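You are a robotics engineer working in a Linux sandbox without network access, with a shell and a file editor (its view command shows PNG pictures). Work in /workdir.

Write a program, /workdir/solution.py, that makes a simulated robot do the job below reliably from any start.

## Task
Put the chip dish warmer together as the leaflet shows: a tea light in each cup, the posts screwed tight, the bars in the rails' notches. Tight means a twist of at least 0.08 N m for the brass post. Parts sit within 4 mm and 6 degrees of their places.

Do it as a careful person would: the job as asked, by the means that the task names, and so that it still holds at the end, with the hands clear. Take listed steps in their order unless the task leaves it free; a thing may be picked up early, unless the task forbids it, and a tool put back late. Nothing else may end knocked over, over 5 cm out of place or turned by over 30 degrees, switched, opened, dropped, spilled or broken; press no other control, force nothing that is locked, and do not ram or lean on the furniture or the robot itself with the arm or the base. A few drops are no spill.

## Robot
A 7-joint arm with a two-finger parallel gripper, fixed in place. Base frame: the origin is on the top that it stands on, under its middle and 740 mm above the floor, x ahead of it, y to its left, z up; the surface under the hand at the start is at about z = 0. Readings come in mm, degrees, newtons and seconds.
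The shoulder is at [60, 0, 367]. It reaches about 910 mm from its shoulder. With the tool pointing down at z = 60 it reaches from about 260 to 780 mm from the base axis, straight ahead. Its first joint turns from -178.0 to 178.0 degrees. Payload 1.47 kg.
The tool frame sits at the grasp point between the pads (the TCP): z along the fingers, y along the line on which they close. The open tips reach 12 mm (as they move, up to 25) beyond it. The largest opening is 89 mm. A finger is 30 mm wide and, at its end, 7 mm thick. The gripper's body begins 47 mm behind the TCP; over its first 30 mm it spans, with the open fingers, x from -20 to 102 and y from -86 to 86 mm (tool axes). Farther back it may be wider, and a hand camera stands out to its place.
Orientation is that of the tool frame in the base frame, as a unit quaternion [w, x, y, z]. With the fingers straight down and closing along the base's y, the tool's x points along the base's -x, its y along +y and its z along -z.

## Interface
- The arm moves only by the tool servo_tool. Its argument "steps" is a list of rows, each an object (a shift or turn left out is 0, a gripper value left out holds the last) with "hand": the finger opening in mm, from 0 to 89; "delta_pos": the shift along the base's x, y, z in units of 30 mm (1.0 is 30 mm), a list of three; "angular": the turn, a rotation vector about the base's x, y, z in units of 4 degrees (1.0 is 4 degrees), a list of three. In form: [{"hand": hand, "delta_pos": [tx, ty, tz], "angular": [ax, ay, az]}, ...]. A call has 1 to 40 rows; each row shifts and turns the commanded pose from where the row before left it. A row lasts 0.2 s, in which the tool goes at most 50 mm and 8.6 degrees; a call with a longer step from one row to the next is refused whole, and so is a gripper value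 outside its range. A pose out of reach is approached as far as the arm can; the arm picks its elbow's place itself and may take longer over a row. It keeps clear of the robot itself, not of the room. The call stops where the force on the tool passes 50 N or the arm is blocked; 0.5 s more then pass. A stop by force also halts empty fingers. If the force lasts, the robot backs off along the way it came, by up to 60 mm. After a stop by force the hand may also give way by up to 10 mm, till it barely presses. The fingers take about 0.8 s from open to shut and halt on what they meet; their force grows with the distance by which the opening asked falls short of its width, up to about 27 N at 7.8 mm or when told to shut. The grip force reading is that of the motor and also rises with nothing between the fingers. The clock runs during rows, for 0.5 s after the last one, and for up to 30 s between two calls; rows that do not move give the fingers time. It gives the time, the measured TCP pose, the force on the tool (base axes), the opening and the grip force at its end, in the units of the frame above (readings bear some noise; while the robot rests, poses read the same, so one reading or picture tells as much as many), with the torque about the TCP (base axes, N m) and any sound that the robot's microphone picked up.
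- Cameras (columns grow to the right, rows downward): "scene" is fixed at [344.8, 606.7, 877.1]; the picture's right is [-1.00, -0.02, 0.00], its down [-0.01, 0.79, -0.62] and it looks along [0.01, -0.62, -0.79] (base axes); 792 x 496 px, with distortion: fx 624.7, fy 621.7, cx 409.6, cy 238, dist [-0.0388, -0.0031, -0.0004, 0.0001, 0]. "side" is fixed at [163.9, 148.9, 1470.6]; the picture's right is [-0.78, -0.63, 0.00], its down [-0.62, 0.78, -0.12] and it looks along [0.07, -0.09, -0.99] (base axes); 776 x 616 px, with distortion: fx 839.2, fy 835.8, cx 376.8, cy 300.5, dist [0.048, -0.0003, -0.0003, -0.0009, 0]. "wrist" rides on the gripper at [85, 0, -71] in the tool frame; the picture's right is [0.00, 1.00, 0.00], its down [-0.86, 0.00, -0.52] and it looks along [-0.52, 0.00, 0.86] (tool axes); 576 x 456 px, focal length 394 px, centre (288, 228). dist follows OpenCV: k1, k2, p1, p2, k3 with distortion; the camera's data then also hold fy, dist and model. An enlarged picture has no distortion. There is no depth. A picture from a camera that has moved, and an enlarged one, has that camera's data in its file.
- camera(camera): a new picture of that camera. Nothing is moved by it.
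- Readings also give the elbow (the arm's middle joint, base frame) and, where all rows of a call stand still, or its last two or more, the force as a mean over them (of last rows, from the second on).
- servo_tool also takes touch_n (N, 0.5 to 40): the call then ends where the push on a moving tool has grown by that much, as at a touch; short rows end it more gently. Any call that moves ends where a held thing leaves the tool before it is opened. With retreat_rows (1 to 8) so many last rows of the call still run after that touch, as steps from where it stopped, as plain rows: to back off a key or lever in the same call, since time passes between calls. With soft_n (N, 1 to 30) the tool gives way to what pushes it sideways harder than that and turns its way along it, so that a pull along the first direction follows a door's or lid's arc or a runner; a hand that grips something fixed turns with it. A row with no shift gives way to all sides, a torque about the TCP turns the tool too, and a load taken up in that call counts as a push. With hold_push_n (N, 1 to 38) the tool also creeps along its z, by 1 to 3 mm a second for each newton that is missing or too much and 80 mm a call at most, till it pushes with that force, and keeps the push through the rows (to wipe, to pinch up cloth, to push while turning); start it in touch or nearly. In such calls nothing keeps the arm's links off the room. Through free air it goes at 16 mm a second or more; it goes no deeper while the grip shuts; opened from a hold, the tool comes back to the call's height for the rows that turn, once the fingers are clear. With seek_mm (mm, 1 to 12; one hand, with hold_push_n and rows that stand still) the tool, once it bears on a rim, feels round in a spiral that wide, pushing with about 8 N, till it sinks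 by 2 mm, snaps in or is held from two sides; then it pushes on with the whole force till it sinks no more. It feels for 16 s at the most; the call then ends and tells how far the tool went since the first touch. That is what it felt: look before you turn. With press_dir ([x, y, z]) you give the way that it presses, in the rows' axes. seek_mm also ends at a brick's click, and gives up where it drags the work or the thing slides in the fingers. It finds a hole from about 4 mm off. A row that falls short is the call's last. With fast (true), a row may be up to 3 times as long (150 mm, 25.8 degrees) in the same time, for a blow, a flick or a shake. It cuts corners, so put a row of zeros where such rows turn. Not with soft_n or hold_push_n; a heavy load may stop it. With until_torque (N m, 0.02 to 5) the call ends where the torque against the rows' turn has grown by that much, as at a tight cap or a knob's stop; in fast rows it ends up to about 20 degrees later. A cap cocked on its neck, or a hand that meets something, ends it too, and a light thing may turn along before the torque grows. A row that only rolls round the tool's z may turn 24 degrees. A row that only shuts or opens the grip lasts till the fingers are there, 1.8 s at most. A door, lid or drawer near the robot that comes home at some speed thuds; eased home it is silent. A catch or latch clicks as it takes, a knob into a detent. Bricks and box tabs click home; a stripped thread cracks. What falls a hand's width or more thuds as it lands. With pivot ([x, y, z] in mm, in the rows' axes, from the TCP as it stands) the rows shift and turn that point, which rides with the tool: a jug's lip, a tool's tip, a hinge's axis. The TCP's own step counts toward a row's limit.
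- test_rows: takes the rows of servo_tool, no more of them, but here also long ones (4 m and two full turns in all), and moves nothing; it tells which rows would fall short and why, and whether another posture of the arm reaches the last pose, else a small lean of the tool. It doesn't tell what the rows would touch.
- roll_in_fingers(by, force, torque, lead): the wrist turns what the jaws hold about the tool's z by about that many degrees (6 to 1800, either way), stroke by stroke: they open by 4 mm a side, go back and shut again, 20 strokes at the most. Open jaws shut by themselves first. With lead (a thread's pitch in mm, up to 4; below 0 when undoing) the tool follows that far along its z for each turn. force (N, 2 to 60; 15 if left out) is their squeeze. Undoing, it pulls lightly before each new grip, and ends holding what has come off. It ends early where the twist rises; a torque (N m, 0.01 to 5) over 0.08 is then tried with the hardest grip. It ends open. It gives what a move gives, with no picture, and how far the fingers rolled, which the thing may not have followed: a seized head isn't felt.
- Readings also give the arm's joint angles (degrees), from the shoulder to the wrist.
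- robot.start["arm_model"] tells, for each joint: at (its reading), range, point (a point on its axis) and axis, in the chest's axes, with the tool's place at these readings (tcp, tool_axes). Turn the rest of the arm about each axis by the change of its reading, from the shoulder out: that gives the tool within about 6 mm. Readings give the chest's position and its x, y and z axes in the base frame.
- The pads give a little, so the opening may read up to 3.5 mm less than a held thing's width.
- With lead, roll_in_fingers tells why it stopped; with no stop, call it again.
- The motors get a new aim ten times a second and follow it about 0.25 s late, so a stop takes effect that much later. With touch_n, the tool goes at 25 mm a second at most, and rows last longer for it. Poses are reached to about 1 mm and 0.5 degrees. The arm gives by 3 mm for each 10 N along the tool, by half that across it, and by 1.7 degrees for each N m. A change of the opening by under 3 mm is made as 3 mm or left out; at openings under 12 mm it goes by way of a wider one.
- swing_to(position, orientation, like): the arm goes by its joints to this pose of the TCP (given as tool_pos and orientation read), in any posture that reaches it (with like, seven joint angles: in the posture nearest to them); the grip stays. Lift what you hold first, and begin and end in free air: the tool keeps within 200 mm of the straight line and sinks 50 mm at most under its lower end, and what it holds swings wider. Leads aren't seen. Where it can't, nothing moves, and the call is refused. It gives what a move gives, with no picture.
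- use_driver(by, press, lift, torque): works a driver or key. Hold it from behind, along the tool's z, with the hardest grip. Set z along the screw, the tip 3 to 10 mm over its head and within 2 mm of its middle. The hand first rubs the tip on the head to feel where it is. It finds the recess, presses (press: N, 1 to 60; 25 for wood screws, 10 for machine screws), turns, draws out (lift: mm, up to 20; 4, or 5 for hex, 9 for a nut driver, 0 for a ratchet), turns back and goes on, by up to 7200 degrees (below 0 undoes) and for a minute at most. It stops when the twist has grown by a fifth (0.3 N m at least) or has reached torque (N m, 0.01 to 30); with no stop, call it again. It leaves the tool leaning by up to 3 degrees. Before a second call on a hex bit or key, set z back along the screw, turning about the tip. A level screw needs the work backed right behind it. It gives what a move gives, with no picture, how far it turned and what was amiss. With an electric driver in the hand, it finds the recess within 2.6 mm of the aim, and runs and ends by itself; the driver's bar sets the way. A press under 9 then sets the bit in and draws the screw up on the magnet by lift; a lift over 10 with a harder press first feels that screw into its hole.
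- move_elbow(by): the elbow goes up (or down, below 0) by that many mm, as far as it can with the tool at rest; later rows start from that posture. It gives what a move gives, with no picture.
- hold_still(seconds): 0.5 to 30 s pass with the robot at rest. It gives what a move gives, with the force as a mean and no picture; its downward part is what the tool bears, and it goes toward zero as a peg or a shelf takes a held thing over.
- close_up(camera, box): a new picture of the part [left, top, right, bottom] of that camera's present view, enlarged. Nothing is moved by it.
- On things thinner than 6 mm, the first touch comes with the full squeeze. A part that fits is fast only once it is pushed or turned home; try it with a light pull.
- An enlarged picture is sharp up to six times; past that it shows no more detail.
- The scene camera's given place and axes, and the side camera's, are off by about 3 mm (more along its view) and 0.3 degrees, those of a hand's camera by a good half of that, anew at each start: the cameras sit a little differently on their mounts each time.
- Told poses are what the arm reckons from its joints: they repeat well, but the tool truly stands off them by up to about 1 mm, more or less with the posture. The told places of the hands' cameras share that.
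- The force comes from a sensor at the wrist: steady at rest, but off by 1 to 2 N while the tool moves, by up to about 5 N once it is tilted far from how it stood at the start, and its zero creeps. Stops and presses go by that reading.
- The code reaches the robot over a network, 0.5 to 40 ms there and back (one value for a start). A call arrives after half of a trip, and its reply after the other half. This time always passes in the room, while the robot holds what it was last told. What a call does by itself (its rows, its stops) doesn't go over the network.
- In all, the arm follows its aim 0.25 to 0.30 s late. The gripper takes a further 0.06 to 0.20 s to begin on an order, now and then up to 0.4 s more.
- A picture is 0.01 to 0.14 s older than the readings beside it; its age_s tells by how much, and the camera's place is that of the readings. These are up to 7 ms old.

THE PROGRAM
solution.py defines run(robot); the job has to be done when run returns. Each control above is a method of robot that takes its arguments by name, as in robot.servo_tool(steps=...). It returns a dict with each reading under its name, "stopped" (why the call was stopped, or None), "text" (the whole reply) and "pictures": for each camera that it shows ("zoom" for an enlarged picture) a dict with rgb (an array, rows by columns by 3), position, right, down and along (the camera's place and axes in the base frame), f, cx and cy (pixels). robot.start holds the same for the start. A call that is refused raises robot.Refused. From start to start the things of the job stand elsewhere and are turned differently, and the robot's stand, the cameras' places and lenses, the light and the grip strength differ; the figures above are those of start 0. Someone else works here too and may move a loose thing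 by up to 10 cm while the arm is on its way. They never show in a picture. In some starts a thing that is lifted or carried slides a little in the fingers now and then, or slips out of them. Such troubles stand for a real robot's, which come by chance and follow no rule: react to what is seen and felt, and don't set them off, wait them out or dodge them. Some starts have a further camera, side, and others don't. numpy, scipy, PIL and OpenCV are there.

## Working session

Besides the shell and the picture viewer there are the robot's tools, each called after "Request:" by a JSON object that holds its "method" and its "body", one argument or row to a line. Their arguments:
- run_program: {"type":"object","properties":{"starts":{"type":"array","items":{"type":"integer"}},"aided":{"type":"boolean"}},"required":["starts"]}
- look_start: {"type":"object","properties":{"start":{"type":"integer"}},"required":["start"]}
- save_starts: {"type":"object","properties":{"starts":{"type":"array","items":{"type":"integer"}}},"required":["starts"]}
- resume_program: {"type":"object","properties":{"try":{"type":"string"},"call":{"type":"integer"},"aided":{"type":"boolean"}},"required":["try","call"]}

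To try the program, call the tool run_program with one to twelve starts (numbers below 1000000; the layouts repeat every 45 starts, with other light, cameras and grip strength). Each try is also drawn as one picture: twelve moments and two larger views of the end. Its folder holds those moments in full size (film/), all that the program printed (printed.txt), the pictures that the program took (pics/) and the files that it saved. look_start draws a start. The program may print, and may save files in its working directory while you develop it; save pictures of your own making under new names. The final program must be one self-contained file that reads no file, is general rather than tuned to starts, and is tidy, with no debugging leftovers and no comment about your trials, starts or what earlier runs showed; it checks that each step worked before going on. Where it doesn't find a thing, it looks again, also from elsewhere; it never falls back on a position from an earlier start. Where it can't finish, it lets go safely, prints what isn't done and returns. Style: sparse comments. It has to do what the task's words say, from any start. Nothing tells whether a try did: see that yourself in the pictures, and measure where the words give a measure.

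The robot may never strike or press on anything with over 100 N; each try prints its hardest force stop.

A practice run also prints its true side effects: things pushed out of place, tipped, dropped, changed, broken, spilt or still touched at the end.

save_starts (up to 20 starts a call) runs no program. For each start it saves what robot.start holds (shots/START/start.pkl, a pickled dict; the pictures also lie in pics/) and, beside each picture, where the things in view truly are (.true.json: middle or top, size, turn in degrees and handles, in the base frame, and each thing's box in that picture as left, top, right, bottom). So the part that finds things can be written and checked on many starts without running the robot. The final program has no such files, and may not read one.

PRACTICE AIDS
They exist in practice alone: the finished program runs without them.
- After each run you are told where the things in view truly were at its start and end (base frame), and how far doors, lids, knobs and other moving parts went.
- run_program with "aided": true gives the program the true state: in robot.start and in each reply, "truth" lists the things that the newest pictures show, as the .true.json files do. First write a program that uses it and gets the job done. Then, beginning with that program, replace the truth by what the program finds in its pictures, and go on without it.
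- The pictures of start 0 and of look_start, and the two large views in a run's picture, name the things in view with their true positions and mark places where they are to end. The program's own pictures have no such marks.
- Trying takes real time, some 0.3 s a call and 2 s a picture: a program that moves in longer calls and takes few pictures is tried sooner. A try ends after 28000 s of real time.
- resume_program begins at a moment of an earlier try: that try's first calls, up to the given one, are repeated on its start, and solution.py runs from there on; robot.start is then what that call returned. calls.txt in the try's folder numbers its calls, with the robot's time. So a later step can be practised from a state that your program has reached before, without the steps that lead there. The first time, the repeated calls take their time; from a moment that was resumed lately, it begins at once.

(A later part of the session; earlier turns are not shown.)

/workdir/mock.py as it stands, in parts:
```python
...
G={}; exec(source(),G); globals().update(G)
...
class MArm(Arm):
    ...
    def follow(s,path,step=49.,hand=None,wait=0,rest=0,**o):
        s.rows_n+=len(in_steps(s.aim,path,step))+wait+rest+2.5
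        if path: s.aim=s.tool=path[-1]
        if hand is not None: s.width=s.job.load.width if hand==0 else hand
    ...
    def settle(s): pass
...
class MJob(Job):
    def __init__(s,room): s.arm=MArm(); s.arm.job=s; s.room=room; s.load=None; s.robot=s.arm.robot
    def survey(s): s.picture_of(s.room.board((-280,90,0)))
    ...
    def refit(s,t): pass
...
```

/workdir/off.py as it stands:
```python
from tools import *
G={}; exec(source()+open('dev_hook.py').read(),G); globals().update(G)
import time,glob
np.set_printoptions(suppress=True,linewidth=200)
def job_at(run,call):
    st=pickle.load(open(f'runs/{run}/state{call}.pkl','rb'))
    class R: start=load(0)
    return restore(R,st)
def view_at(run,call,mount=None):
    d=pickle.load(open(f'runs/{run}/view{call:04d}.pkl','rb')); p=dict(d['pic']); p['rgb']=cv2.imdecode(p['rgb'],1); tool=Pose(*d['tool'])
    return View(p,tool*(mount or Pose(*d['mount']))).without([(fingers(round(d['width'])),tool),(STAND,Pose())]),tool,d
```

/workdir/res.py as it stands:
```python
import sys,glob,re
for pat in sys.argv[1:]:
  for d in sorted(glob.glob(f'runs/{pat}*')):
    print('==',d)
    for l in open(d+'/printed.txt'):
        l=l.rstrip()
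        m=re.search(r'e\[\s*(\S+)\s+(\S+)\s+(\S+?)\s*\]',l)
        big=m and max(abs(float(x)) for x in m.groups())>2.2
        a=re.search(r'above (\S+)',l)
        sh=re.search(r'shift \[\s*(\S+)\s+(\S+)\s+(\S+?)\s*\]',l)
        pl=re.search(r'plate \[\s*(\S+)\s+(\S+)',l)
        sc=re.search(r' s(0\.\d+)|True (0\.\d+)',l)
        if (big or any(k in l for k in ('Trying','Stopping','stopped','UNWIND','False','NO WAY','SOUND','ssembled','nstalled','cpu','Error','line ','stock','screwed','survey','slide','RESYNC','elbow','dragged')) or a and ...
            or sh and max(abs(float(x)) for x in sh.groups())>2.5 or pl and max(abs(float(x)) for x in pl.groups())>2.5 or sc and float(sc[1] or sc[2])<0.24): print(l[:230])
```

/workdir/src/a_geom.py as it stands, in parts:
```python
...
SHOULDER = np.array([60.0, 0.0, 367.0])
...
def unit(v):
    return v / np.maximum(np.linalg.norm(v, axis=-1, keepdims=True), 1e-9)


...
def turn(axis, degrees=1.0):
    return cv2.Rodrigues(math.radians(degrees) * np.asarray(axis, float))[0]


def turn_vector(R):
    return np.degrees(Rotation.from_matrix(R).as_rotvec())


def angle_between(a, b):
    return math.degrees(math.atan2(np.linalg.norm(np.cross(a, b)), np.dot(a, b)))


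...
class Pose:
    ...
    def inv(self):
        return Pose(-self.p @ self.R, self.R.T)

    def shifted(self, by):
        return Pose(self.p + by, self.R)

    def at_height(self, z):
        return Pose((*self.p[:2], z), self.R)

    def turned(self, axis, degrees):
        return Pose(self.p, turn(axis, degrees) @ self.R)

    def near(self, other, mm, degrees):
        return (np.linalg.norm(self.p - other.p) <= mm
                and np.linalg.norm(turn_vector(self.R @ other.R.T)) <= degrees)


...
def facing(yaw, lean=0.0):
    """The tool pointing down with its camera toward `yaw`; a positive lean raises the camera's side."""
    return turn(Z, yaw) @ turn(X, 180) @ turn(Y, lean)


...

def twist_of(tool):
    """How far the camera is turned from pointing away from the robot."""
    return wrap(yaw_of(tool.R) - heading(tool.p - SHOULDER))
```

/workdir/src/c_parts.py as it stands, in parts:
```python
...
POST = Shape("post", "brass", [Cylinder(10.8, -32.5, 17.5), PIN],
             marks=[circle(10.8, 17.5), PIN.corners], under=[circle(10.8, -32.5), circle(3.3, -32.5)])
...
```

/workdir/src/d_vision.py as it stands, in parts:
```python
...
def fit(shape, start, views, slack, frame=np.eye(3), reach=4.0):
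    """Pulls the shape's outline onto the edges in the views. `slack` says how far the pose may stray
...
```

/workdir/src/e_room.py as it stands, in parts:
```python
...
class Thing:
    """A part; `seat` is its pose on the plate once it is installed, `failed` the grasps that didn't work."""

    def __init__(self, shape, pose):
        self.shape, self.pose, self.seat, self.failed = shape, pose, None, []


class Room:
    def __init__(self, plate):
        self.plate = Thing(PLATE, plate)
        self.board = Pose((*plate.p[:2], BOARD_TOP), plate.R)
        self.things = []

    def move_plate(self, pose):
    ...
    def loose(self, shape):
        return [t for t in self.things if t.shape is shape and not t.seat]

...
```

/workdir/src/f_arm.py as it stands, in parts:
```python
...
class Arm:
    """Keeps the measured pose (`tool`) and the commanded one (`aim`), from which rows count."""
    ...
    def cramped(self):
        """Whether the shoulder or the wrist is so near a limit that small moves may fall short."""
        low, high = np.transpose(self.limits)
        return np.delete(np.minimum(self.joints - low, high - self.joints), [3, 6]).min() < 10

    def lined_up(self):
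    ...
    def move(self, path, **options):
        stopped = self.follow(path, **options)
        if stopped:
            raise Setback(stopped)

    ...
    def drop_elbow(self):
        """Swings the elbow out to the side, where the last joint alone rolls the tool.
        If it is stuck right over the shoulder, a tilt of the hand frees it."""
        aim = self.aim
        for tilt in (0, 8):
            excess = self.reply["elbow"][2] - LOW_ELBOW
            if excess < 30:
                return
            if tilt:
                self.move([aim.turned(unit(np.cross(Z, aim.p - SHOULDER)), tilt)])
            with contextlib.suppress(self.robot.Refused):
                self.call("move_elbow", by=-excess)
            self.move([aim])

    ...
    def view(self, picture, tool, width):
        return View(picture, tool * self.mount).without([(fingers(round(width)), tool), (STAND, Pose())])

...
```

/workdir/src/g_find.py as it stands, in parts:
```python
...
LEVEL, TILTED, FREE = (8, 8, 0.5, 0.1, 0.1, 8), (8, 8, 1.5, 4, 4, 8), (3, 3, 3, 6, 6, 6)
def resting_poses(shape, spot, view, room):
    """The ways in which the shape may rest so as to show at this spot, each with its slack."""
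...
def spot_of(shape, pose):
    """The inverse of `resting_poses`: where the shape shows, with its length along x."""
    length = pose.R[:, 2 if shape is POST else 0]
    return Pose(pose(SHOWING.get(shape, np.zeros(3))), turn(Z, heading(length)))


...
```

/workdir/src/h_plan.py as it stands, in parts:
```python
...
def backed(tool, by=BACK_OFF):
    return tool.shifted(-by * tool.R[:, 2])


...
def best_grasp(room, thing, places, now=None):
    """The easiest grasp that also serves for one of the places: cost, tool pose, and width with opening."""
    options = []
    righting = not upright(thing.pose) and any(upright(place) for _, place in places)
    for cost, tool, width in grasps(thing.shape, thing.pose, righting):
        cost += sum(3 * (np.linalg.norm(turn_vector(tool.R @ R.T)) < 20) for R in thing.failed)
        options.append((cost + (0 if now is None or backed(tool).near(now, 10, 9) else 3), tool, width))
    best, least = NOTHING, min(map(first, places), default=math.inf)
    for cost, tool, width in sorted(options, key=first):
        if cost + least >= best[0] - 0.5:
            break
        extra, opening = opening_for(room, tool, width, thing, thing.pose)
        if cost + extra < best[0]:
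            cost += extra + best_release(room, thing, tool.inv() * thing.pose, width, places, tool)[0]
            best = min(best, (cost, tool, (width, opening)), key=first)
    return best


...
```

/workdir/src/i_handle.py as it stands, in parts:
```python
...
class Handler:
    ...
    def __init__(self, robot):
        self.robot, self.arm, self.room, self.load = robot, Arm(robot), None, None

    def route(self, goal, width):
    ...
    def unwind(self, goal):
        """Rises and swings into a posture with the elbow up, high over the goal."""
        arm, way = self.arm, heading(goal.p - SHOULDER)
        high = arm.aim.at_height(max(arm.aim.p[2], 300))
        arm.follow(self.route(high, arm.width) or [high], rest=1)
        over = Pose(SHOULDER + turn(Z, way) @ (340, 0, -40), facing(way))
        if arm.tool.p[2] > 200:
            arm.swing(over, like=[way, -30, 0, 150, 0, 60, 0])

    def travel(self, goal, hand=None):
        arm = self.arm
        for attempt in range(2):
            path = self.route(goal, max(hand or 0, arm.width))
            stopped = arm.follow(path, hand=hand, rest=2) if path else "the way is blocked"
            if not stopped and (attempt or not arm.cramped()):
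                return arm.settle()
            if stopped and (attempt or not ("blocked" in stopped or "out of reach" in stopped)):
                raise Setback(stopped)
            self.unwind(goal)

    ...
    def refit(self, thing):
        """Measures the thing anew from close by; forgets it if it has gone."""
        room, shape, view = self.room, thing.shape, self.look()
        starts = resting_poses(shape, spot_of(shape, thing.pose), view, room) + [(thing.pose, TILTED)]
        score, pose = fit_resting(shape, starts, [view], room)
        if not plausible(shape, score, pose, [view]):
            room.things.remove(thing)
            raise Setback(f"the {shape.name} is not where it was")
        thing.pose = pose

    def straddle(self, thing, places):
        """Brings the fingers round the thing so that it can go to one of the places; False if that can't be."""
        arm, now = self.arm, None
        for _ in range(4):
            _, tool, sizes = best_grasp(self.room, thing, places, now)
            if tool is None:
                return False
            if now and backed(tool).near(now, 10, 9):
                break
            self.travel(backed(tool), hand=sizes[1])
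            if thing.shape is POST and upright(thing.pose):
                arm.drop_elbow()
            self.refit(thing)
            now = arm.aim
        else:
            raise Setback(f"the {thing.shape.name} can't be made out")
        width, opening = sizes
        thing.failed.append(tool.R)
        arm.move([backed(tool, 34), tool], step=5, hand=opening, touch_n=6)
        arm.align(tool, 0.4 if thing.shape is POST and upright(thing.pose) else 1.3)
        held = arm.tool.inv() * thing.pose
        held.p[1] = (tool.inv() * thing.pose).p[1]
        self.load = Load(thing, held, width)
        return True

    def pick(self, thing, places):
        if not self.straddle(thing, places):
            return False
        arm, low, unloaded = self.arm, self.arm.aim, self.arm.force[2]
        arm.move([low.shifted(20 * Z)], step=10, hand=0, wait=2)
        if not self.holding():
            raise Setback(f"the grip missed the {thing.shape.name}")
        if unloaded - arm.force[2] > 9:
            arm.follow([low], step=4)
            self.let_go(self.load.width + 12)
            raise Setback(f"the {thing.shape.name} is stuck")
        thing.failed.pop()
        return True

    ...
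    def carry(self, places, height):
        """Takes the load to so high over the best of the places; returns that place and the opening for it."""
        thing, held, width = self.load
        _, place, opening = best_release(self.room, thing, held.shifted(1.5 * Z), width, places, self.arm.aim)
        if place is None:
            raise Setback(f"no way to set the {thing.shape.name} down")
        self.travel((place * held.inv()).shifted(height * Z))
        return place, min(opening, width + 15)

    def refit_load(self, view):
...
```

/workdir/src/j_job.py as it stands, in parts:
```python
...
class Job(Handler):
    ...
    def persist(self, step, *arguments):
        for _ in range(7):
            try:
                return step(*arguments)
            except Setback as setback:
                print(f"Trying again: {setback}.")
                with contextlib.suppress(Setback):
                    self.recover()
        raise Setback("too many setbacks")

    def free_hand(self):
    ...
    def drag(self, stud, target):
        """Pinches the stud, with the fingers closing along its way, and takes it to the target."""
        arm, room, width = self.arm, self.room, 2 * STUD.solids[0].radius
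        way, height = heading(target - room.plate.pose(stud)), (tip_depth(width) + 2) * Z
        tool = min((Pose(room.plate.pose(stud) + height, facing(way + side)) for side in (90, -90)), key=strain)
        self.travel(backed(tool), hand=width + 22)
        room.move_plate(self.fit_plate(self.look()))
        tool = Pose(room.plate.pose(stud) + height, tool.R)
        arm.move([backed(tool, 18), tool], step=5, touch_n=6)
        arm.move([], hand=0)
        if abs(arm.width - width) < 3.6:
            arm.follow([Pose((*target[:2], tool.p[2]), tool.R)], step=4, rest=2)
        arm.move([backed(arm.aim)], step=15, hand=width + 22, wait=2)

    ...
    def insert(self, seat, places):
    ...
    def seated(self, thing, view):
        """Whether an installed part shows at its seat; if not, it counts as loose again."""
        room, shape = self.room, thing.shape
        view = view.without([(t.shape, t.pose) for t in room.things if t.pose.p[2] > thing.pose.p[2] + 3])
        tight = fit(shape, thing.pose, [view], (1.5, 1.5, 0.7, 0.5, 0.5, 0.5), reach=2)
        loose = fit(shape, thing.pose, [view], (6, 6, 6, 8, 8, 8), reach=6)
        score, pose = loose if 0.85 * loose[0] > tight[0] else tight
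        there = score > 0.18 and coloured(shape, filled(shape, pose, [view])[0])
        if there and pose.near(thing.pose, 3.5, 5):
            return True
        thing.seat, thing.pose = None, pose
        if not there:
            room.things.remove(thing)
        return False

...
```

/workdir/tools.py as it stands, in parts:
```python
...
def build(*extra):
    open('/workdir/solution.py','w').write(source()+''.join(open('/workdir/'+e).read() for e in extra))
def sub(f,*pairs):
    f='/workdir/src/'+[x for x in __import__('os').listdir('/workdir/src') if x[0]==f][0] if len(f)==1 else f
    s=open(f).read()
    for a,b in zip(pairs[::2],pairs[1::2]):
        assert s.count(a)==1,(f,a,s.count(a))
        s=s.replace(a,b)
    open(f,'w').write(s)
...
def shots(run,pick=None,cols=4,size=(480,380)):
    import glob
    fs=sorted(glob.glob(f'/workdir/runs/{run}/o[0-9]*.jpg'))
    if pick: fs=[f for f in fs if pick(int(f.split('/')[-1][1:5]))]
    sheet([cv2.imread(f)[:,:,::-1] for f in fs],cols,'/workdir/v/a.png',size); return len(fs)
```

View /workdir/v/a.png

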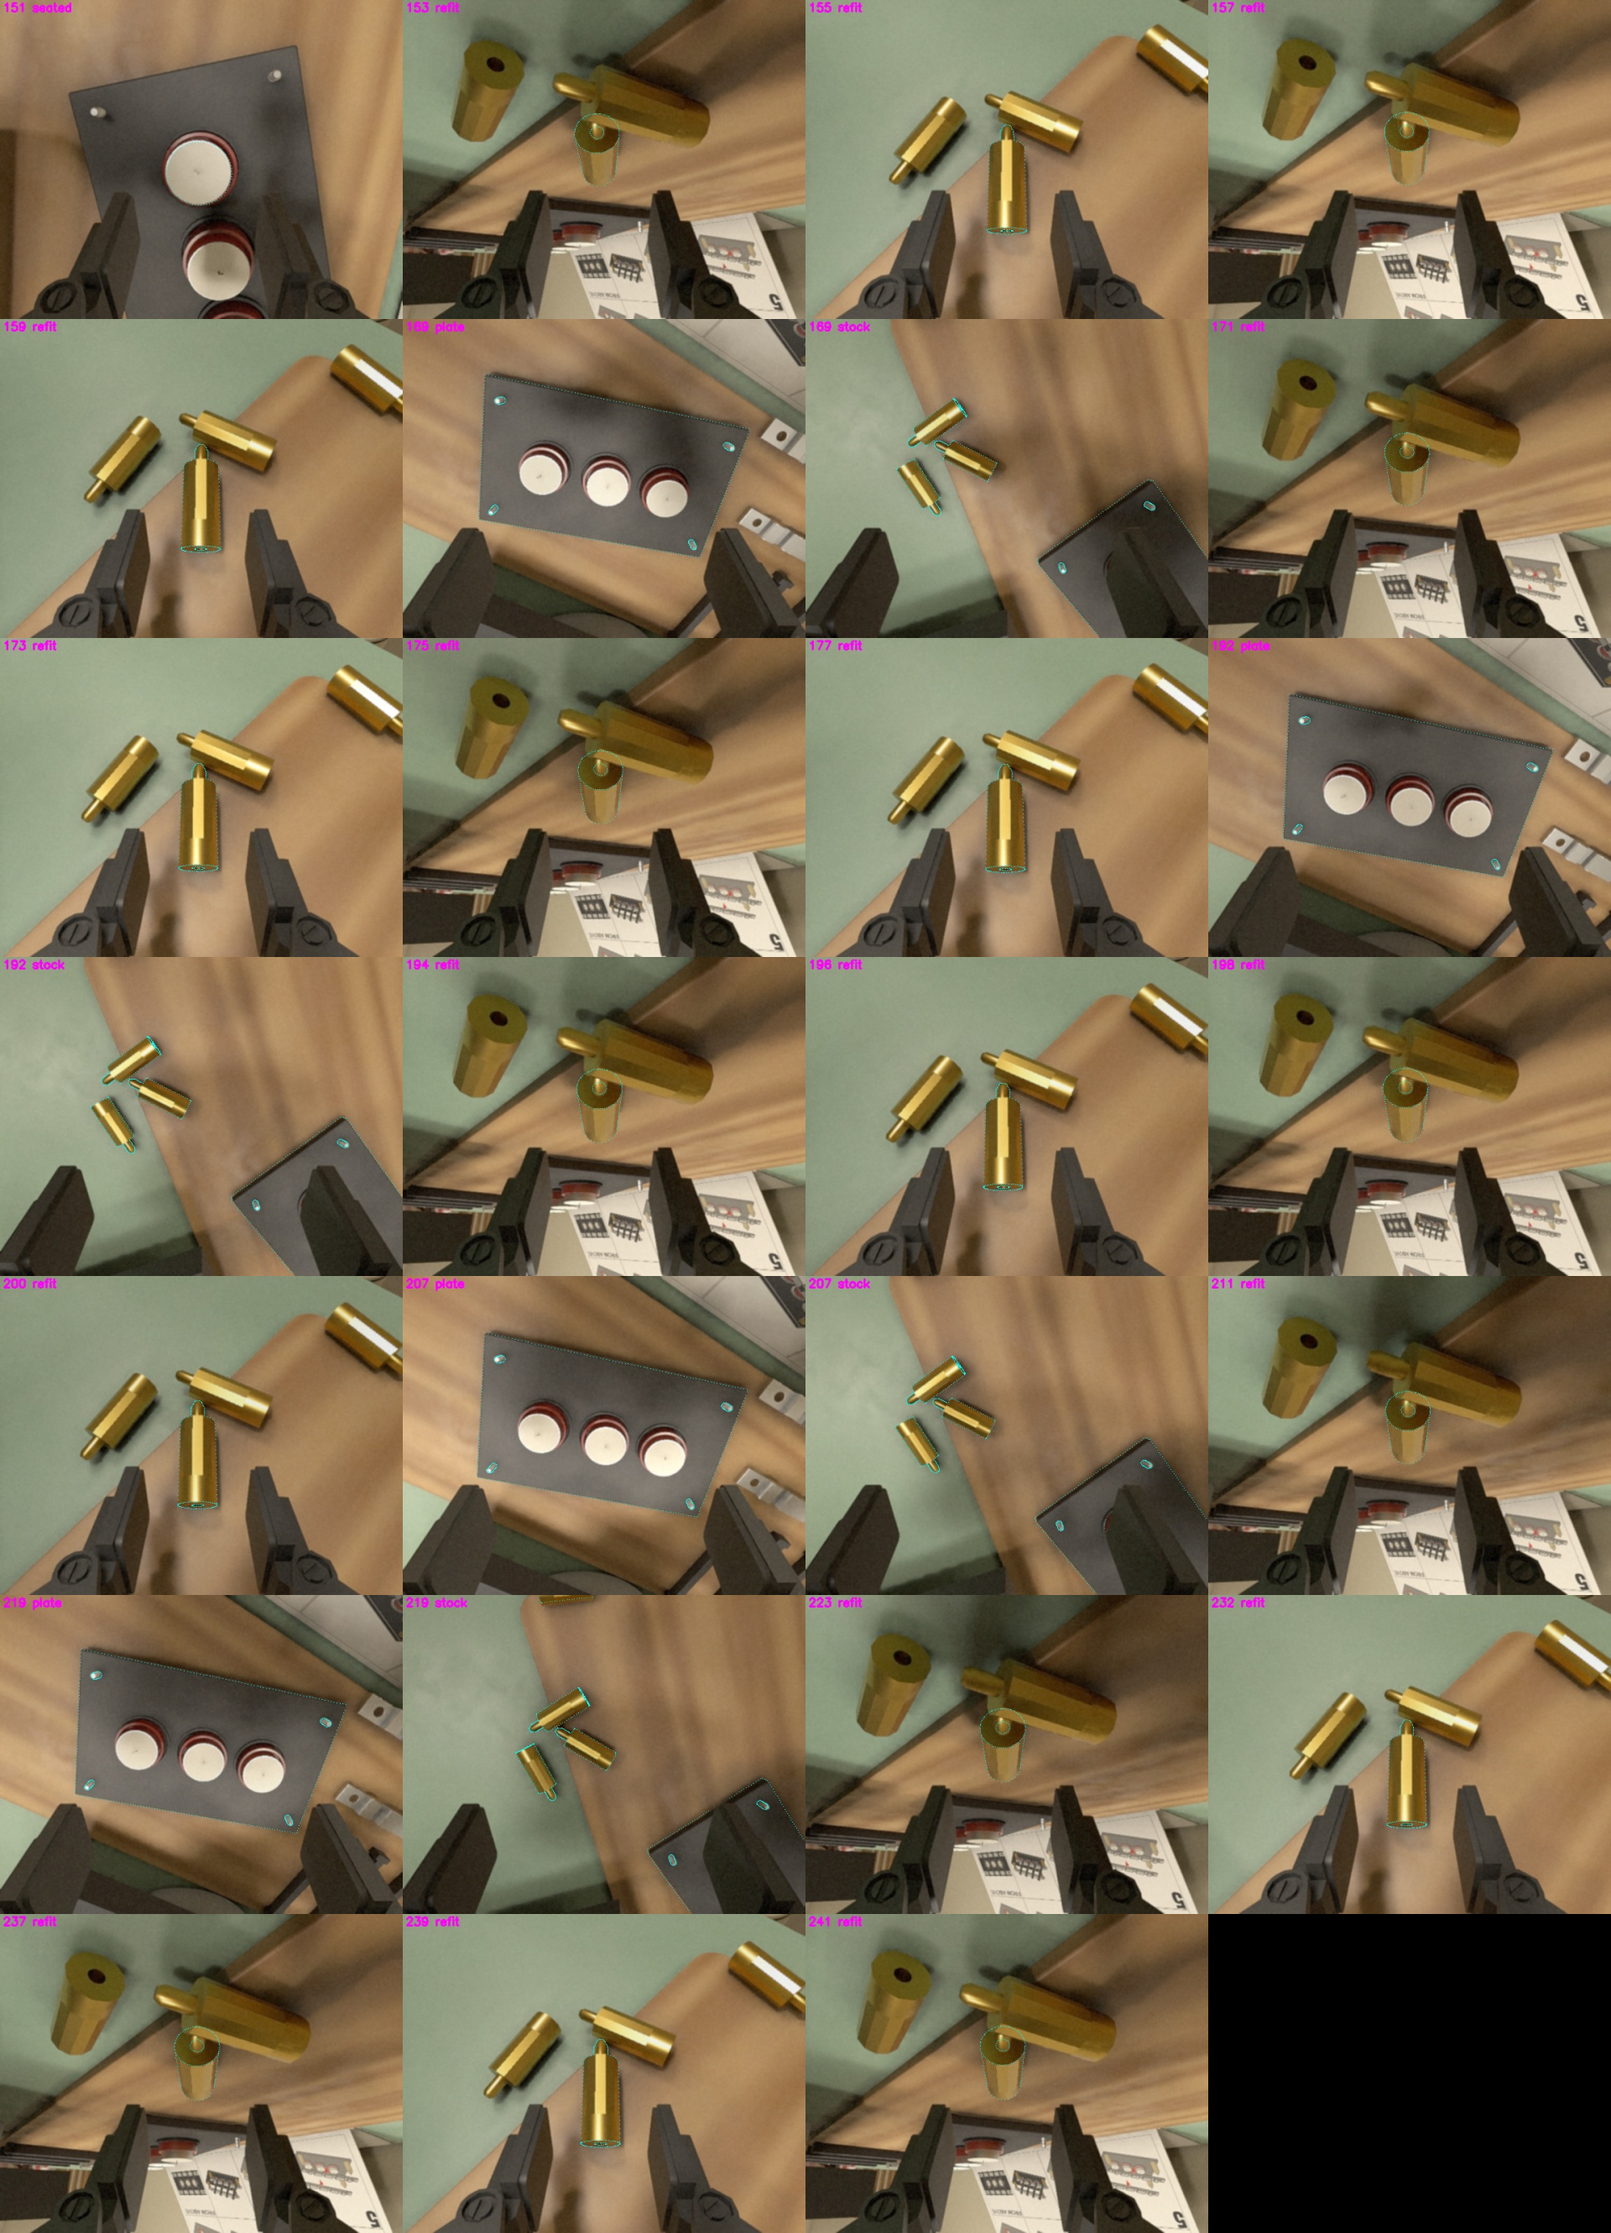

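```bash
cd /workdir && python3 - <<'EOF'
from tools import *
sub('e','''    """A part; `seat` is its pose on the plate once it is installed, `failed` the grasps that didn't work."""

    def __init__(self, shape, pose):
        self.shape, self.pose, self.seat, self.failed = shape, pose, None, []
''','''    """A part; `seat` is its pose on the plate once it is installed."""

    def __init__(self, shape, pose):
        self.shape, self.pose, self.seat = shape, pose, None
''','''        self.things = []
''','''        self.things, self.failed_grasps = [], []
''')
sub('h','''cost += sum(3 * (np.linalg.norm(turn_vector(tool.R @ R.T)) < 20) for R in thing.failed)''','''cost += sum(3 * tool.near(failed, 30, 25) for failed in room.failed_grasps)''')
sub('f','''        """Whether the shoulder or the wrist is so near a limit that small moves may fall short."""
        low, high = np.transpose(self.limits)
        return np.delete(np.minimum(self.joints - low, high - self.joints), [3, 6]).min() < 10
''','''        """Whether the wrist has flipped over, or a joint is so near its limit that small moves may fall short."""
        low, high = np.transpose(self.limits)
        return self.joints[5] < -15 or np.delete(np.minimum(self.joints - low, high - self.joints), [3, 6]).min() < 10
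''','''            if tilt:
                self.move([aim.turned(unit(np.cross(Z, aim.p - SHOULDER)), tilt)])
''','''            if tilt:
                self.move([aim.turned(tangent(aim.p), tilt)])
''')
sub('a','''def twist_of(tool):''','''def tangent(point):
    return unit(np.cross(Z, point - SHOULDER))


def twist_of(tool):''')
sub('i','''        self.robot, self.arm, self.room, self.load = robot, Arm(robot), None, None
''','''        self.robot, self.arm = robot, Arm(robot)
        self.room = self.load = self.grasp = None
''','''        over = Pose(SHOULDER + turn(Z, way) @ (340, 0, -40), facing(way))
''','''        if arm.tool.p[2] < 240:  # a wrist at its limit still rises with the whole arm, about the shoulder
            reach = arm.aim.shifted(-SHOULDER)
            lift = angle_between(reach.p, reach.at_height(-90).p)
            arm.follow([(Pose(SHOULDER, turn(tangent(arm.aim.p), -k * lift / 4)) * reach) for k in range(1, 5)], rest=1)
        over = Pose(SHOULDER + turn(Z, way) @ (340, 0, -40), facing(way))
''','''                return arm.settle()
''','''                return
''','''        starts = resting_poses(shape, spot_of(shape, thing.pose), view, room) + [(thing.pose, TILTED)]
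''','''        starts = resting_poses(shape, spot_of(shape, thing.pose), view, room) + [(thing.pose, TILTED)]
        axis = thing.pose.R[:, 2]
        if abs(axis @ unit(thing.pose.p - view.camera.p)) > 0.7:  # seen end on, a post's ends look alike
            starts = [(pose, slack) for pose, slack in starts if pose.R[:, 2] @ axis > -0.5]
''','''            self.travel(backed(tool), hand=sizes[1])
''','''            self.grasp = tool
            self.travel(backed(tool), hand=sizes[1])
            arm.settle()
''','''        thing.failed.append(tool.R)
''','','''        thing.failed.pop()
''','''        self.grasp = None
''','''        self.travel((place * held.inv()).shifted(height * Z))
''','''        self.travel((place * held.inv()).shifted(height * Z))
        self.arm.settle()
''')
sub('j','''                print(f"Trying again: {setback}.")
''','''                print(f"Trying again: {setback}.")
                if self.grasp:
                    self.room.failed_grasps.append(self.grasp)
                    self.grasp = None
''','''        self.travel(backed(tool), hand=width + 22)
''','''        self.travel(backed(tool), hand=width + 22)
        arm.settle()
''','pose.near(thing.pose, 3.5, 5)','pose.near(thing.pose, 4, 5)')
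sub('mock.py','s.load=None; s.robot','s.load=s.grasp=None; s.robot')
EOF
python3 - <<'EOF'
import sys; sys.path.insert(0,'/workdir')
from off import *
job=job_at('037_start68',151)
t=min(job.room.loose(POST),key=lambda t:np.linalg.norm(t.pose.p[:2]-(146,365)))
for c in (153,171,211,155):
    v,tool,d=view_at('037_start68',c); job.look=lambda: v; p0=t.pose
    print(abs(t.pose.R[:,2]@unit(t.pose.p-v.camera.p)))
    G['Handler'].refit.__closure__[0].cell_contents(job,t) if False else None
    f=[c.cell_contents for c in G['Handler'].refit.__closure__ if callable(c.cell_contents)][0]; f(job,t); print(c,t.pose.p.round(1),t.pose.R[:,2].round(2))
    for R in (t.pose,t.pose.turned(Z,180).shifted(-15*t.pose.R[:,2])): print('   ',fit(POST,R,[v],LEVEL)[0])
EOF
```

```text
0.9019499256833027
153 [143.6 363.3  20.7] [-0.68  0.74 -0.  ]
    0.35469981823693886
    0.38615881656355194
0.8976739232815532
171 [143.9 363.3  20.8] [-0.68  0.74 -0.  ]
    0.37114676477964276
    0.39903898382051595
0.8998228585419743
211 [143.7 363.4  20.8] [-0.68  0.74 -0.  ]
    0.376572923989649
    0.40705062579908385
0.34912042458645803
155 [144.2 363.   20.8] [-0.68  0.74 -0.  ]
    0.5380393654018326
    0.3599970383796878
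```

```bash
cd /workdir && python3 mock.py 0 | cut -c1-100; python3 -c "
from tools import *
build('dev_hook.py')"
```

```text
0 ok 16 15s rows 263s picks 25 unwinds 0  drag(81,t-57,c15) drag(23,t-31,c15) SLIDE cup(l0,t3)>l0,t0
```

Request:
{"method": "run_program", "body": {
  "starts": [113,55],
  "aided": true
}}

```text
start 113: the program ran to its end; ended at 763 s after 384 calls; force stops 0; side effects: none; picture: runs/038_start113/film.png
truly, at the start (base frame, mm): candle cup middle [311.0, 500.0, 17.0], turned 174.0 degrees; tea light middle [237.0, 525.0, 18.0], turned 100.0 degrees; candle cup middle [369.0, 398.0, 17.0], turned -102.0 degrees; tea light middle [415.0, 492.0, 20.0], turned 22.0 degrees; candle cup middle [279.0, 290.0, 17.0], turned -77.0 degrees; tea light middle [222.0, 354.0, 20.0], turned 85.0 degrees; notched rail middle [410.0, -106.0, 18.0], turned 91.0 degrees; notched rail middle [323.0, -150.0, 18.0], turned -90.0 degrees; grid bar middle [205.0, -65.0, 18.0], turned -90.0 degrees; grid bar middle [205.0, -121.0, 18.0], turned -90.0 degrees; grid bar middle [205.0, -177.0, 18.0], turned -90.0 degrees; grid bar middle [205.0, -233.0, 18.0], turned -90.0 degrees; brass post middle [180.0, 511.0, 21.0], turned -104.0 degrees; brass post middle [146.0, 365.0, 21.0], turned 68.0 degrees; brass post middle [127.0, 405.0, 21.0], turned -113.0 degrees; brass post middle [86.0, 345.0, 11.0], turned 102.0 degrees
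truly, at the end (base frame, mm): candle cup middle [306.0, 73.0, 31.0], turned 131.0 degrees; tea light middle [268.0, 187.0, 38.0], turned 118.0 degrees; candle cup middle [288.0, 129.0, 31.0], turned -86.0 degrees; tea light middle [288.0, 129.0, 38.0], turned -24.0 degrees; candle cup middle [268.0, 188.0, 31.0], turned -44.0 degrees; tea light middle [305.0, 73.0, 38.0], turned 46.0 degrees; notched rail middle [235.0, 112.0, 82.0], turned -71.0 degrees; notched rail middle [340.0, 148.0, 82.0], turned 109.0 degrees; grid bar middle [311.0, 58.0, 90.0], turned -72.0 degrees; grid bar middle [264.0, 200.0, 90.0], turned -71.0 degrees; grid bar middle [280.0, 153.0, 90.0], turned -71.0 degrees; grid bar middle [296.0, 106.0, 90.0], turned -71.0 degrees; brass post middle [375.0, 46.0, 57.0], turned 42.0 degrees; brass post middle [307.0, 250.0, 57.0], turned -77.0 degrees; brass post middle [200.0, 215.0, 57.0], turned 33.0 degrees; brass post middle [269.0, 10.0, 57.0], turned 12.0 degrees
]
  #333 seated rail True 0.45 [ 1.4 -0.1  1.2] [-0.  -0.9  0.1] e[ 0.3 -1.1 -0.4] tilt 0/0
-- #333 t=680 insert
  #335 refit bar e[-0.2  0.1 -0.3] tilt 0/0 s0.49 f0.95
  #337 picked bar at [ 205. -233.   18.] lean -0 twist 58 w 10.1 Fz -1.5
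  #339 load bar shift [ 0.3 -0.1  0. ] [-0. -0. -0.] e[-0.4  0.4 -0. ] tilt 0/0 w 10.1 s0.24 f1.00
  #339 plate [2.1 0.1 0. ] 0.01 s0.41 f0.97
  #342 above 1.4 F [ 0.4 -0.2 -1.4] J [ 95. -47. -89. 165. -76.  49.  56.]
  #344 seated bar True 0.27 [0.4 0.6 0. ] [-0.4  0.2  0.1] e[ 0.6  0.6 -0.6] tilt 0/0
-- #344 t=701 insert
  #346 refit bar e[ 0.1 -0.1 -0.2] tilt 0/0 s0.52 f0.95
  #348 picked bar at [ 205. -177.   18.] lean -10 twist 50 w 10.1 Fz -1.6
  #350 load bar shift [-0.1  0.   0.1] [ 0.  -0.1  0. ] e[-0.3  0.2 -0.5] tilt 0/0 w 10.1 s0.38 f0.98
  #350 plate [-0.3  0.5  0. ] 0.11 s0.63 f0.97
  #355 above 0.8 F [ 0.4 -0.3 -1.5] J [116. -25. -92. 159. -40.  38.  42.]
  #357 seated bar True 0.22 [0.2 0.6 0.3] [0.2 0.1 0.1] e[-0.5  0.7 -0.6] tilt 0/0
-- #357 t=720 insert
  #359 refit bar e[-0.3 -0.  -0.3] tilt 0/0 s0.50 f0.97
  #361 picked bar at [205. -65.  18.] lean -20 twist 24 w 10.1 Fz -1.9
  #363 load bar shift [0.2 0.1 0.1] [ 0.  -0.1  0. ] e[ 0.1 -0.5  0. ] tilt 0/0 w 10.1 s0.34 f0.99
  #363 plate [ 0.5 -0.1 -0. ] -0.03 s0.63 f0.97
  #368 above 0.9 F [0.4 0.2 0.4] J [107. -33. -99. 151. -43.  56.  29.]
  #370 seated bar True 0.30 [0.9 1.  0.3] [-0.1 -0.1 -0.3] e[-0.   1.3 -0.6] tilt 0/0
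-- #370 t=740 insert
  #372 refit bar e[-0.3 -0.  -0.2] tilt 0/0 s0.52 f0.97
  #374 picked bar at [ 205. -121.   18.] lean -20 twist 39 w 10.1 Fz -1.6
  #376 load bar shift [ 0.2 -0.1  0.1] [-0.  -0.1 -0. ] e[-0.5  0.5 -0.6] tilt 0/0 w 10.1 s0.34 f0.99
  #376 plate [-0.3  0.4  0. ] 0.07 s0.63 f0.96
  #379 above 0.7 F [ 0.  -0.3 -1.7] J [ 145.  -21. -110.  149.  -19.   45.   35.]
  #381 seated bar True 0.29 [0.5 0.9 0.3] [ 0.  -0.3  0.2] e[-0.7  1.1 -0.6] tilt 0/0
-- #381 t=759 insert
  #383 plate [-0.2 -0.1 -0.1] -0.08 s0.39 f0.96
  #383 seated bar True 0.32 [-0.4  0.3  0.6] [ 0.3 -0.4  0.1] e[-0.9  0.1 -0.7] tilt 0/0
  #383 seated bar True 0.23 [-0.4  0.5  0.3] [-0.2 -0.8 -0.1] e[-0.7  0.6 -0.7] tilt 0/0
  #383 seated bar True 0.29 [ 0.2  0.3 -0.3] [-0.7  2.2 -0.3] e[-0.4  1.  -0.7] tilt 0/0
  #383 seated bar True 0.35 [0.6 0.8 0.7] [ 2.3 -0.4 -0.3] e[-0.1  0.7 -0.7] tilt 0/0
All assembled.
{'camera': [73.0, 0.0, 78.0], 'servo_tool': [291.0, 729.0, 1132.0], 'move_elbow': [18.0, 27.0, 37.0], 'swing_to': [2.0, 7.0, 6.0]} cpu 51

start 55: the program ran to its end; ended at 841 s after 429 calls; force stops 0; side effects: none; picture: runs/038_start55/film.png
truly, at the start (base frame, mm): candle cup middle [411.0, 36.0, 17.0], turned 105.0 degrees; tea light middle [630.0, 39.0, 20.0], turned -14.0 degrees; candle cup middle [554.0, 152.0, 17.0], turned -111.0 degrees; tea light middle [441.0, 114.0, 20.0], turned -37.0 degrees; candle cup middle [414.0, -139.0, 17.0], turned -32.0 degrees; tea light middle [583.0, -4.0, 20.0], turned -68.0 degrees; notched rail middle [168.0, -380.0, 18.0], turned -135.0 degrees; notched rail middle [122.0, -334.0, 18.0], turned -135.0 degrees; grid bar middle [99.0, -191.0, 18.0], turned -135.0 degrees; grid bar middle [59.0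, -231.0, 18.0], turned -135.0 degrees; grid bar middle [-79.0, -342.0, 9.0], turned -152.0 degrees; grid bar middle [-20.0, -310.0, 18.0], turned -135.0 degrees; brass post middle [466.0, 175.0, 21.0], turned -96.0 degrees; brass post middle [281.0, 152.0, 11.0], turned 90.0 degrees; brass post middle [361.0, 221.0, 11.0], turned 135.0 degrees; brass post middle [343.0, 250.0, 11.0], turned 132.0 degrees
truly, at the end (base frame, mm): candle cup middle [294.0, -109.0, 31.0], turned 6.0 degrees; tea light middle [268.0, -163.0, 38.0], turned -56.0 degrees; candle cup middle [269.0, -163.0, 31.0], turned -168.0 degrees; tea light middle [294.0, -108.0, 38.0], turned -93.0 degrees; candle cup middle [322.0, -55.0, 31.0], turned 0.0 degrees; tea light middle [322.0, -55.0, 38.0], turned -94.0 degrees; notched rail middle [246.0, -84.0, 82.0], turned -117.0 degrees; notched rail middle [344.0, -135.0, 82.0], turned -117.0 degrees; grid bar middle [261.0, -176.0, 90.0], turned -117.0 degrees; grid bar middle [306.0, -87.0, 90.0], turned -117.0 degrees; grid bar middle [327.0, -41.0, 90.0], turned -118.0 degrees; grid bar middle [284.0, -132.0, 90.0], turned -117.0 degrees; brass post middle [394.0, -38.0, 57.0], turned 153.0 degrees; brass post middle [294.0, 13.0, 57.0], turned 124.0 degrees; brass post middle [296.0, -231.0, 57.0], turned 106.0 degrees; brass post middle [196.0, -180.0, 57.0], turned 58.0 degrees
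] [ 0.  -0.3  0. ] e[-0.2  1.1 -0.8] tilt 0/0
-- #379 t=756 insert
  #381 refit bar e[-0.   0.5 -0.2] tilt 0/0 s0.48 f0.97
  #383 picked bar at [  60. -230.   18.] lean -10 twist 44 w 10.0 Fz -1.5
  #385 load bar shift [-0.1 -0.   0.1] [-0.  -0.1 -0. ] e[-0.5  0.7 -0.3] tilt 0/0 w 10.0 s0.46 f0.98
  #385 plate [-0.4 -0.1  0. ] 0.04 s0.66 f0.99
  #388 above 1.1 F [ 0.5 -0.2 -1.3] J [ 79.  67. -88. 155.  74.  76. -45.]
  #390 seated bar True 0.28 [-0.1  0.1  0.5] [ 0.2 -0.2 -0.2] e[ 0.4  0.3 -0.7] tilt 0/0
-- #390 t=774 insert
  #392 refit bar e[ 0.4  0.3 -0.3] tilt 0/0 s0.47 f0.98
  #394 picked bar at [  99. -191.   18.] lean -20 twist 33 w 10.0 Fz -1.6
  #396 load bar shift [-0.1  0.1  0.1] [ 0.  -0.1  0. ] e[ 0.4 -0.1  0.1] tilt 0/0 w 10.0 s0.30 f0.99
  #396 plate [ 0.2 -0.4 -0. ] -0.05 s0.66 f0.97
  #401 above 0.9 F [ 0.3  0.  -1.5] J [ 52.  60. -84. 147.  59.  72. -57.]
  #403 seated bar True 0.28 [0.7 0.3 0.4] [-0.1 -0.1 -0.4] e[ 0.5  0.1 -0.7] tilt 0/0
-- #403 t=793 insert
  #405 refit bar e[ 0.1 -1.  -0.1] tilt 90/90 s0.57 f0.98
  #407 picked bar at [ -79. -343.    9.] lean -0 twist 79 w 15.9 Fz -1.5
  #409 load bar shift [ 0.3  0.1 -0. ] [ 0.   0.1 -0. ] e[ 0.8 -0.   0.7] tilt 90/90 w 15.9 s0.70 f0.99
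  #411 above 0.8 F [ 0.3  0.  -1.5] J [ -16.   52.  -59.  139.   81.   42. -155.]
-- #412 t=811 set down
  #414 refit bar e[-0.1 -0.1 -0.2] tilt 90/90 s0.43 f0.99
  #416 picked bar at [ 144. -357.   19.] lean -0 twist 92 w 15.9 Fz -1.8
  #418 load bar shift [ 5.   0.2 -0.5] [0.1 3.3 0.9] e[ 5.2 -1.2  0.5] tilt 20/20 w 15.9 s0.30 f0.99
  #418 plate [-0.1 -0.   0.1] 0.34 s0.47 f0.98
  #422 above 11.0 F [ 0.4 -0.9  0.5] J [ 98.  93. -67. 124.  35.  86.  14.]
  #423 servo_tool stopped: stopped in row 3: it sank and bears again, or is held from two sides; the commanded pose is now the measured o [0.4, 0.0, 1.0]
  #425 seated bar True 0.34 [ 2.1 -0.   0.8] [ 0.2  0.2 -0.8] e[ 2.  -1.  -0.7] tilt 0/0
-- #425 t=836 insert
  #427 plate [ 0.5  0.3 -0.2] -0.28 s0.40 f0.98
  #427 seated bar True 0.27 [1.1 1.2 0. ] [-0.5  0.4 -0.6] e[ 0.1  1.2 -0.8] tilt 0/0
  #427 seated bar True 0.28 [-0.1  0.5  0.3] [-0.3 -0.3 -0.2] e[ 0.7  0.8 -0.8] tilt 0/0
  #427 seated bar True 0.39 [ 2.1 -0.3  0.9] [-0.8 -0.1 -0.9] e[ 2.3 -0.6 -0.8] tilt 0/0
  #427 seated bar True 0.35 [0.7 0.8 0.4] [ 2.2  0.1 -0.3] e[ 0.5  0.6 -0.8] tilt 0/0
All assembled.
{'camera': [90.0, 0.0, 95.0], 'servo_tool': [333.0, 831.0, 1256.0], 'move_elbow': [4.0, 7.0, 8.0], 'swing_to': [1.0, 3.0, 4.0]} cpu 61
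```

```bash
cd /workdir; python3 res.py 038 | cut -c1-200; python3 -c "
from tools import *
print(shots('038_start55',lambda n: 375<n))"
```

```text
== runs/038_start113
  #11 plate [ 3.9  2.6 -0.2] -0.16 s0.38 f0.98
  stock 16
-- #11 t=15 survey
  #17 elbow 663->531 [-25.  -6.  33. 174.  15.  12.  59.] [ 74. -55. -94. 166. -85.  56. 123.]
  #22 dragged ((-108.0, -56.0, 0), array([378.09831125,  44.28293875,  24.00178625]))
  #24 plate [  9.7 -37.6  -0.2] 18.41 s0.41 f0.98
  #30 dragged ((108.0, -56.0, 0), array([304.79127673, 247.46285563,  24.01007919]))
-- #32 t=73 slide_plate
  #39 elbow 656->519 [ 73.   4. -49. 170.  26.   8. -18.] [120.  57. -80. 163.  89.  56. -57.]
Trying again: the cup is not where it was.
  stock [('rai', 323, -150, 18), ('rai', 410, -106, 18), ('bar', 204, -232, 18), ('bar', 205, -176, 18), ('bar', 205, -120, 18), ('bar', 205, -64, 19), ('pos', 127, 405, 21), ('pos', 86, 345, 11), ('p
  #70 elbow 617->522 [ 81.  24. -29. 139.  29.  23. -18.] [120.  54. -69. 133.  74.  52. -45.]
  #118 elbow 661->512 [ 101.   -1.  -58.  166.   80.   14. -130.] [ 103.  -58. -106.  165.  -91.   35.  -13.]
  #119 load tea light shift [ 0.8 -0.1 -0.9] [-0.2 -3.1 -0.1] e[-0.6  1.8  2.6] tilt 3/5 w 38.1 s0.52 f0.55
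  #126 UNWIND [ 78. -26.   2. 142.   1.  64.  -1.]
  #141 elbow 641->570 [ 87.  13. -18. 146.  10.  22. -15.] [144.  43. -71. 140.  65.  45. -53.]
  #146 elbow 570->571 [144.  43. -71. 140.  65.  45. -53.] [144.  43. -71. 140.  65.  46. -53.]
  #154 elbow 576->540 [131.  42. -78. 148.  67.  46. -51.] [134.  52. -81. 147.  73.  54. -54.]
  #171 screwed True -63:0.01 240:0.02 -240:-0.01 240:0.02 -240:0.00 240:0.02 -240:0.00 240:0.02 -240:0.00 240:-0.03!J-18 6:0.11 6:0.14 6:0.21 -57:0.00 [128.  52. -72. 146.  80.  50. -57.]
  #176 UNWIND [ 83. -26.   2. 142.   1.  64.  -1.]
  #188 elbow 634->513 [ 42.  17.  31. 142. -22.  25.  17.] [ -2.  58.  77. 136. -75.  59.  51.]
  #194 elbow 549->520 [-52.  52.  90. 164. -77.  54.  45.] [-52.  59.  90. 164. -80.  60.  46.]
  #195 plate [ 1.1 -0.3 -0. ] 0.15 s0.22 f0.99
  #215 screwed True -171:0.00 240:0.01 -240:-0.01 240:0.00 -240:-0.01 240:0.01 -240:-0.01 240:0.01 -240:-0.01 240:-0.05!J-12 6:0.11 6:0.11 6:0.12 6:0.17 39:-0.01 [-47.  62.  79. 163. -92.  60.  51.]
  #229 elbow 596->518 [  8.  34.  63. 140. -55.  37.  40.] [ -2.  57.  76. 137. -74.  58.  51.]
  #236 elbow 569->511 [-87.  46.  84. 154. -72.  48.  54.] [-88.  60.  85. 153. -79.  61.  57.]
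  #256 screwed True -180:0.00 240:0.01 -240:-0.01 240:0.01 -240:-0.01 240:0.01 -240:-0.01 240:0.01 -240:-0.01 240:-0.08!J-5 6:0.11 6:0.13 6:0.26 48:-0.01 [-84.  62.  78. 152. -86.  60.  61.]
  #260 NO WAY post at [ 87. 345.  11.] lean -10 twist 14 w 44.1 Fz 0.3
  #291 elbow 659->591 [-11. -20.  24. 181.  25.  20. -16.] [ 54. -42. -77. 176. -72.  43.  43.]
  #293 elbow 591->528 [ 54. -42. -77. 176. -72.  43.  43.] [ 58. -58. -84. 175. -81.  58.  48.]
  #310 screwed True -174:-0.01 240:0.01 -240:-0.01 240:0.01 -240:0.00 240:0.00 -240:0.00 240:-0.02 -240:-0.01 240:-0.12!J-11 6:0.10 6:0.19 53:0.01 [  66.  -60. -100.  172.  -95.   58.   54.]
  #357 seated bar True 0.22 [0.2 0.6 0.3] [0.2 0.1 0.1] e[-0.5  0.7 -0.6] tilt 0/0
  #383 seated bar True 0.23 [-0.4  0.5  0.3] [-0.2 -0.8 -0.1] e[-0.7  0.6 -0.7] tilt 0/0
All assembled.
{'camera': [73.0, 0.0, 78.0], 'servo_tool': [291.0, 729.0, 1132.0], 'move_elbow': [18.0, 27.0, 37.0], 'swing_to': [2.0, 7.0, 6.0]} cpu 51
== runs/038_start55
  #11 plate [ 0.  -2.6 -0.2] 0.02 s0.37 f0.99
  stock 16
-- #11 t=18 survey
  #17 elbow 661->521 [-71.  -1.  21. 170.   2.  11.  55.] [ 24. -57. -96. 162. -84.  58. 111.]
  #22 dragged ((-108.0, -56.0, 0), array([ 301.66004339, -233.40769965,   23.99825206]))
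  #24 plate [ 11.3 -36.1  -0.1] 18.14 s0.41 f0.99
  #30 dragged ((-108.0, -56.0, 0), array([ 301.66004339, -233.40769965,   23.99825206]))
  #33 RESYNC [-1.3  0.5  1.9] [0.1 0.2 0.4] [  44.  -57. -100.  150.  -80.   58.  130.]
  #39 dragged ((-108.0, -56.0, 0), array([ 301.66004339, -233.40769965,   23.99825206]))
  #47 dragged ((-108.0, -56.0, 0), array([ 301.66004339, -233.40769965,   23.99825206]))
  #55 dragged ((-108.0, -56.0, 0), array([ 301.66004339, -233.40769965,   23.99825206]))
  #63 dragged ((-108.0, -56.0, 0), array([ 301.66004339, -233.40769965,   23.99825206]))
Trying again: the plate doesn't follow.
  stock [('rai', 168, -380, 18), ('rai', 122, -334, 18), ('bar', -20, -310, 18), ('bar', 60, -230, 18), ('bar', -79, -342, 9), ('bar', 99, -191, 18), ('cup', 554, 152, 17), ('pos', 361, 221, 11), ('po
-- #69 t=141 slide_plate
  #93 seated cup False 0.44 [-0.5 -0.3  0.4] [-0.2 -0.2  0. ] e[ 0.5  0.7 -0.5] tilt 0/0
Trying again: the cup doesn't sit right.
  stock [('rai', 168, -380, 18), ('rai', 122, -334, 18), ('bar', -20, -310, 18), ('bar', 60, -230, 18), ('bar', -79, -342, 9), ('bar', 99, -191, 18), ('pos', 361, 221, 11), ('pos', 343, 250, 11), ('po
  #147 seated tea light True 0.63 [-0.1  1.2  1.9] [-0.1  0.   0.1] e[ 2.4 -1.2 -0.9] tilt 0/0
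  #196 screwed True -180:0.00 240:-0.02 -240:0.00 240:0.02 -240:0.00 240:0.01 -240:0.00 240:0.02 -240:0.00 240:-0.11!J-11 6:0.13 6:0.12 6:0.25 54:0.00 [  85.  -62. -104.  149.  -86.   58.   62.]
  #230 screwed True -175:0.00 240:0.02 -240:0.00 240:0.01 -240:0.00 240:0.02 -240:0.00 240:0.01 -240:0.00 240:-0.06!J-7 6:0.11 6:0.14 6:0.23 45:0.00 [  73.  -67. -100.  167.  -94.   65.   56.]
  #234 NO WAY post at [360. 221.  11.] lean -0 twist -81 w 86.3 Fz 0.8
  #280 screwed True -173:-0.01 240:0.01 -241:0.00 240:0.02 -240:0.00 240:0.01 -240:0.00 240:0.02 -240:0.00 240:-0.11!J-10 6:0.11 6:0.09 6:0.13 6:0.25 40:0.00 [  45.  -67. -102.  149.  -89.   65.   54.
  #285 UNWIND [ 41. -25.   0. 141.   0.  64.  -0.]
  #290 servo_tool stopped: stopped in row 16: the held thing left the tool; the commanded pose is now the measured one [0.2, 0.1, 0.5]
Trying again: stopped in row 16: the held thing left the tool; the commanded pose is now the measured one.
  stock [('rai', 168, -380, 18), ('rai', 122, -334, 18), ('bar', -20, -310, 18), ('bar', 60, -230, 18), ('bar', -79, -342, 9), ('bar', 99, -191, 18), ('pos', 427, 194, 21)]
  #302 UNWIND [ 95.   7. -26. 145. 106. -55. -36.]
  #310 UNWIND [140.  69. -45. 156.  56.  -4.  66.]
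Trying again: out of reach, approached as far as the arm can.
  #315 elbow 637->523 [ 61.  16. -30. 144.  19.  24.  14.] [108.  56. -76. 138.  74.  56. -21.]
  #324 elbow 609->521 [  70.   36. -102.  172.   69.   39.  -41.] [ 65.  59. -93. 171.  81.  60. -48.]
  #344 screwed True -67:0.00 240:-0.02 -240:0.00 240:0.02 -240:0.00 240:0.02 -240:-0.01 240:0.01 -240:0.00 240:-0.02!J-17 6:0.12 6:0.13 6:0.27 -54:0.00 [ 55.  50. -81. 168.  90.  50. -53.]
  #418 load bar shift [ 5.   0.2 -0.5] [0.1 3.3 0.9] e[ 5.2 -1.2  0.5] tilt 20/20 w 15.9 s0.30 f0.99
  #422 above 11.0 F [ 0.4 -0.9  0.5] J [ 98.  93. -67. 124.  35.  86.  14.]
  #423 servo_tool stopped: stopped in row 3: it sank and bears again, or is held from two sides; the commanded pose is now the measured o [0.4, 0.0, 1.0]
  #427 seated bar True 0.39 [ 2.1 -0.3  0.9] [-0.8 -0.1 -0.9] e[ 2.3 -0.6 -0.8] tilt 0/0
All assembled.
{'camera': [90.0, 0.0, 95.0], 'servo_tool': [333.0, 831.0, 1256.0], 'move_elbow': [4.0, 7.0, 8.0], 'swing_to': [1.0, 3.0, 4.0]} cpu 61
17
```

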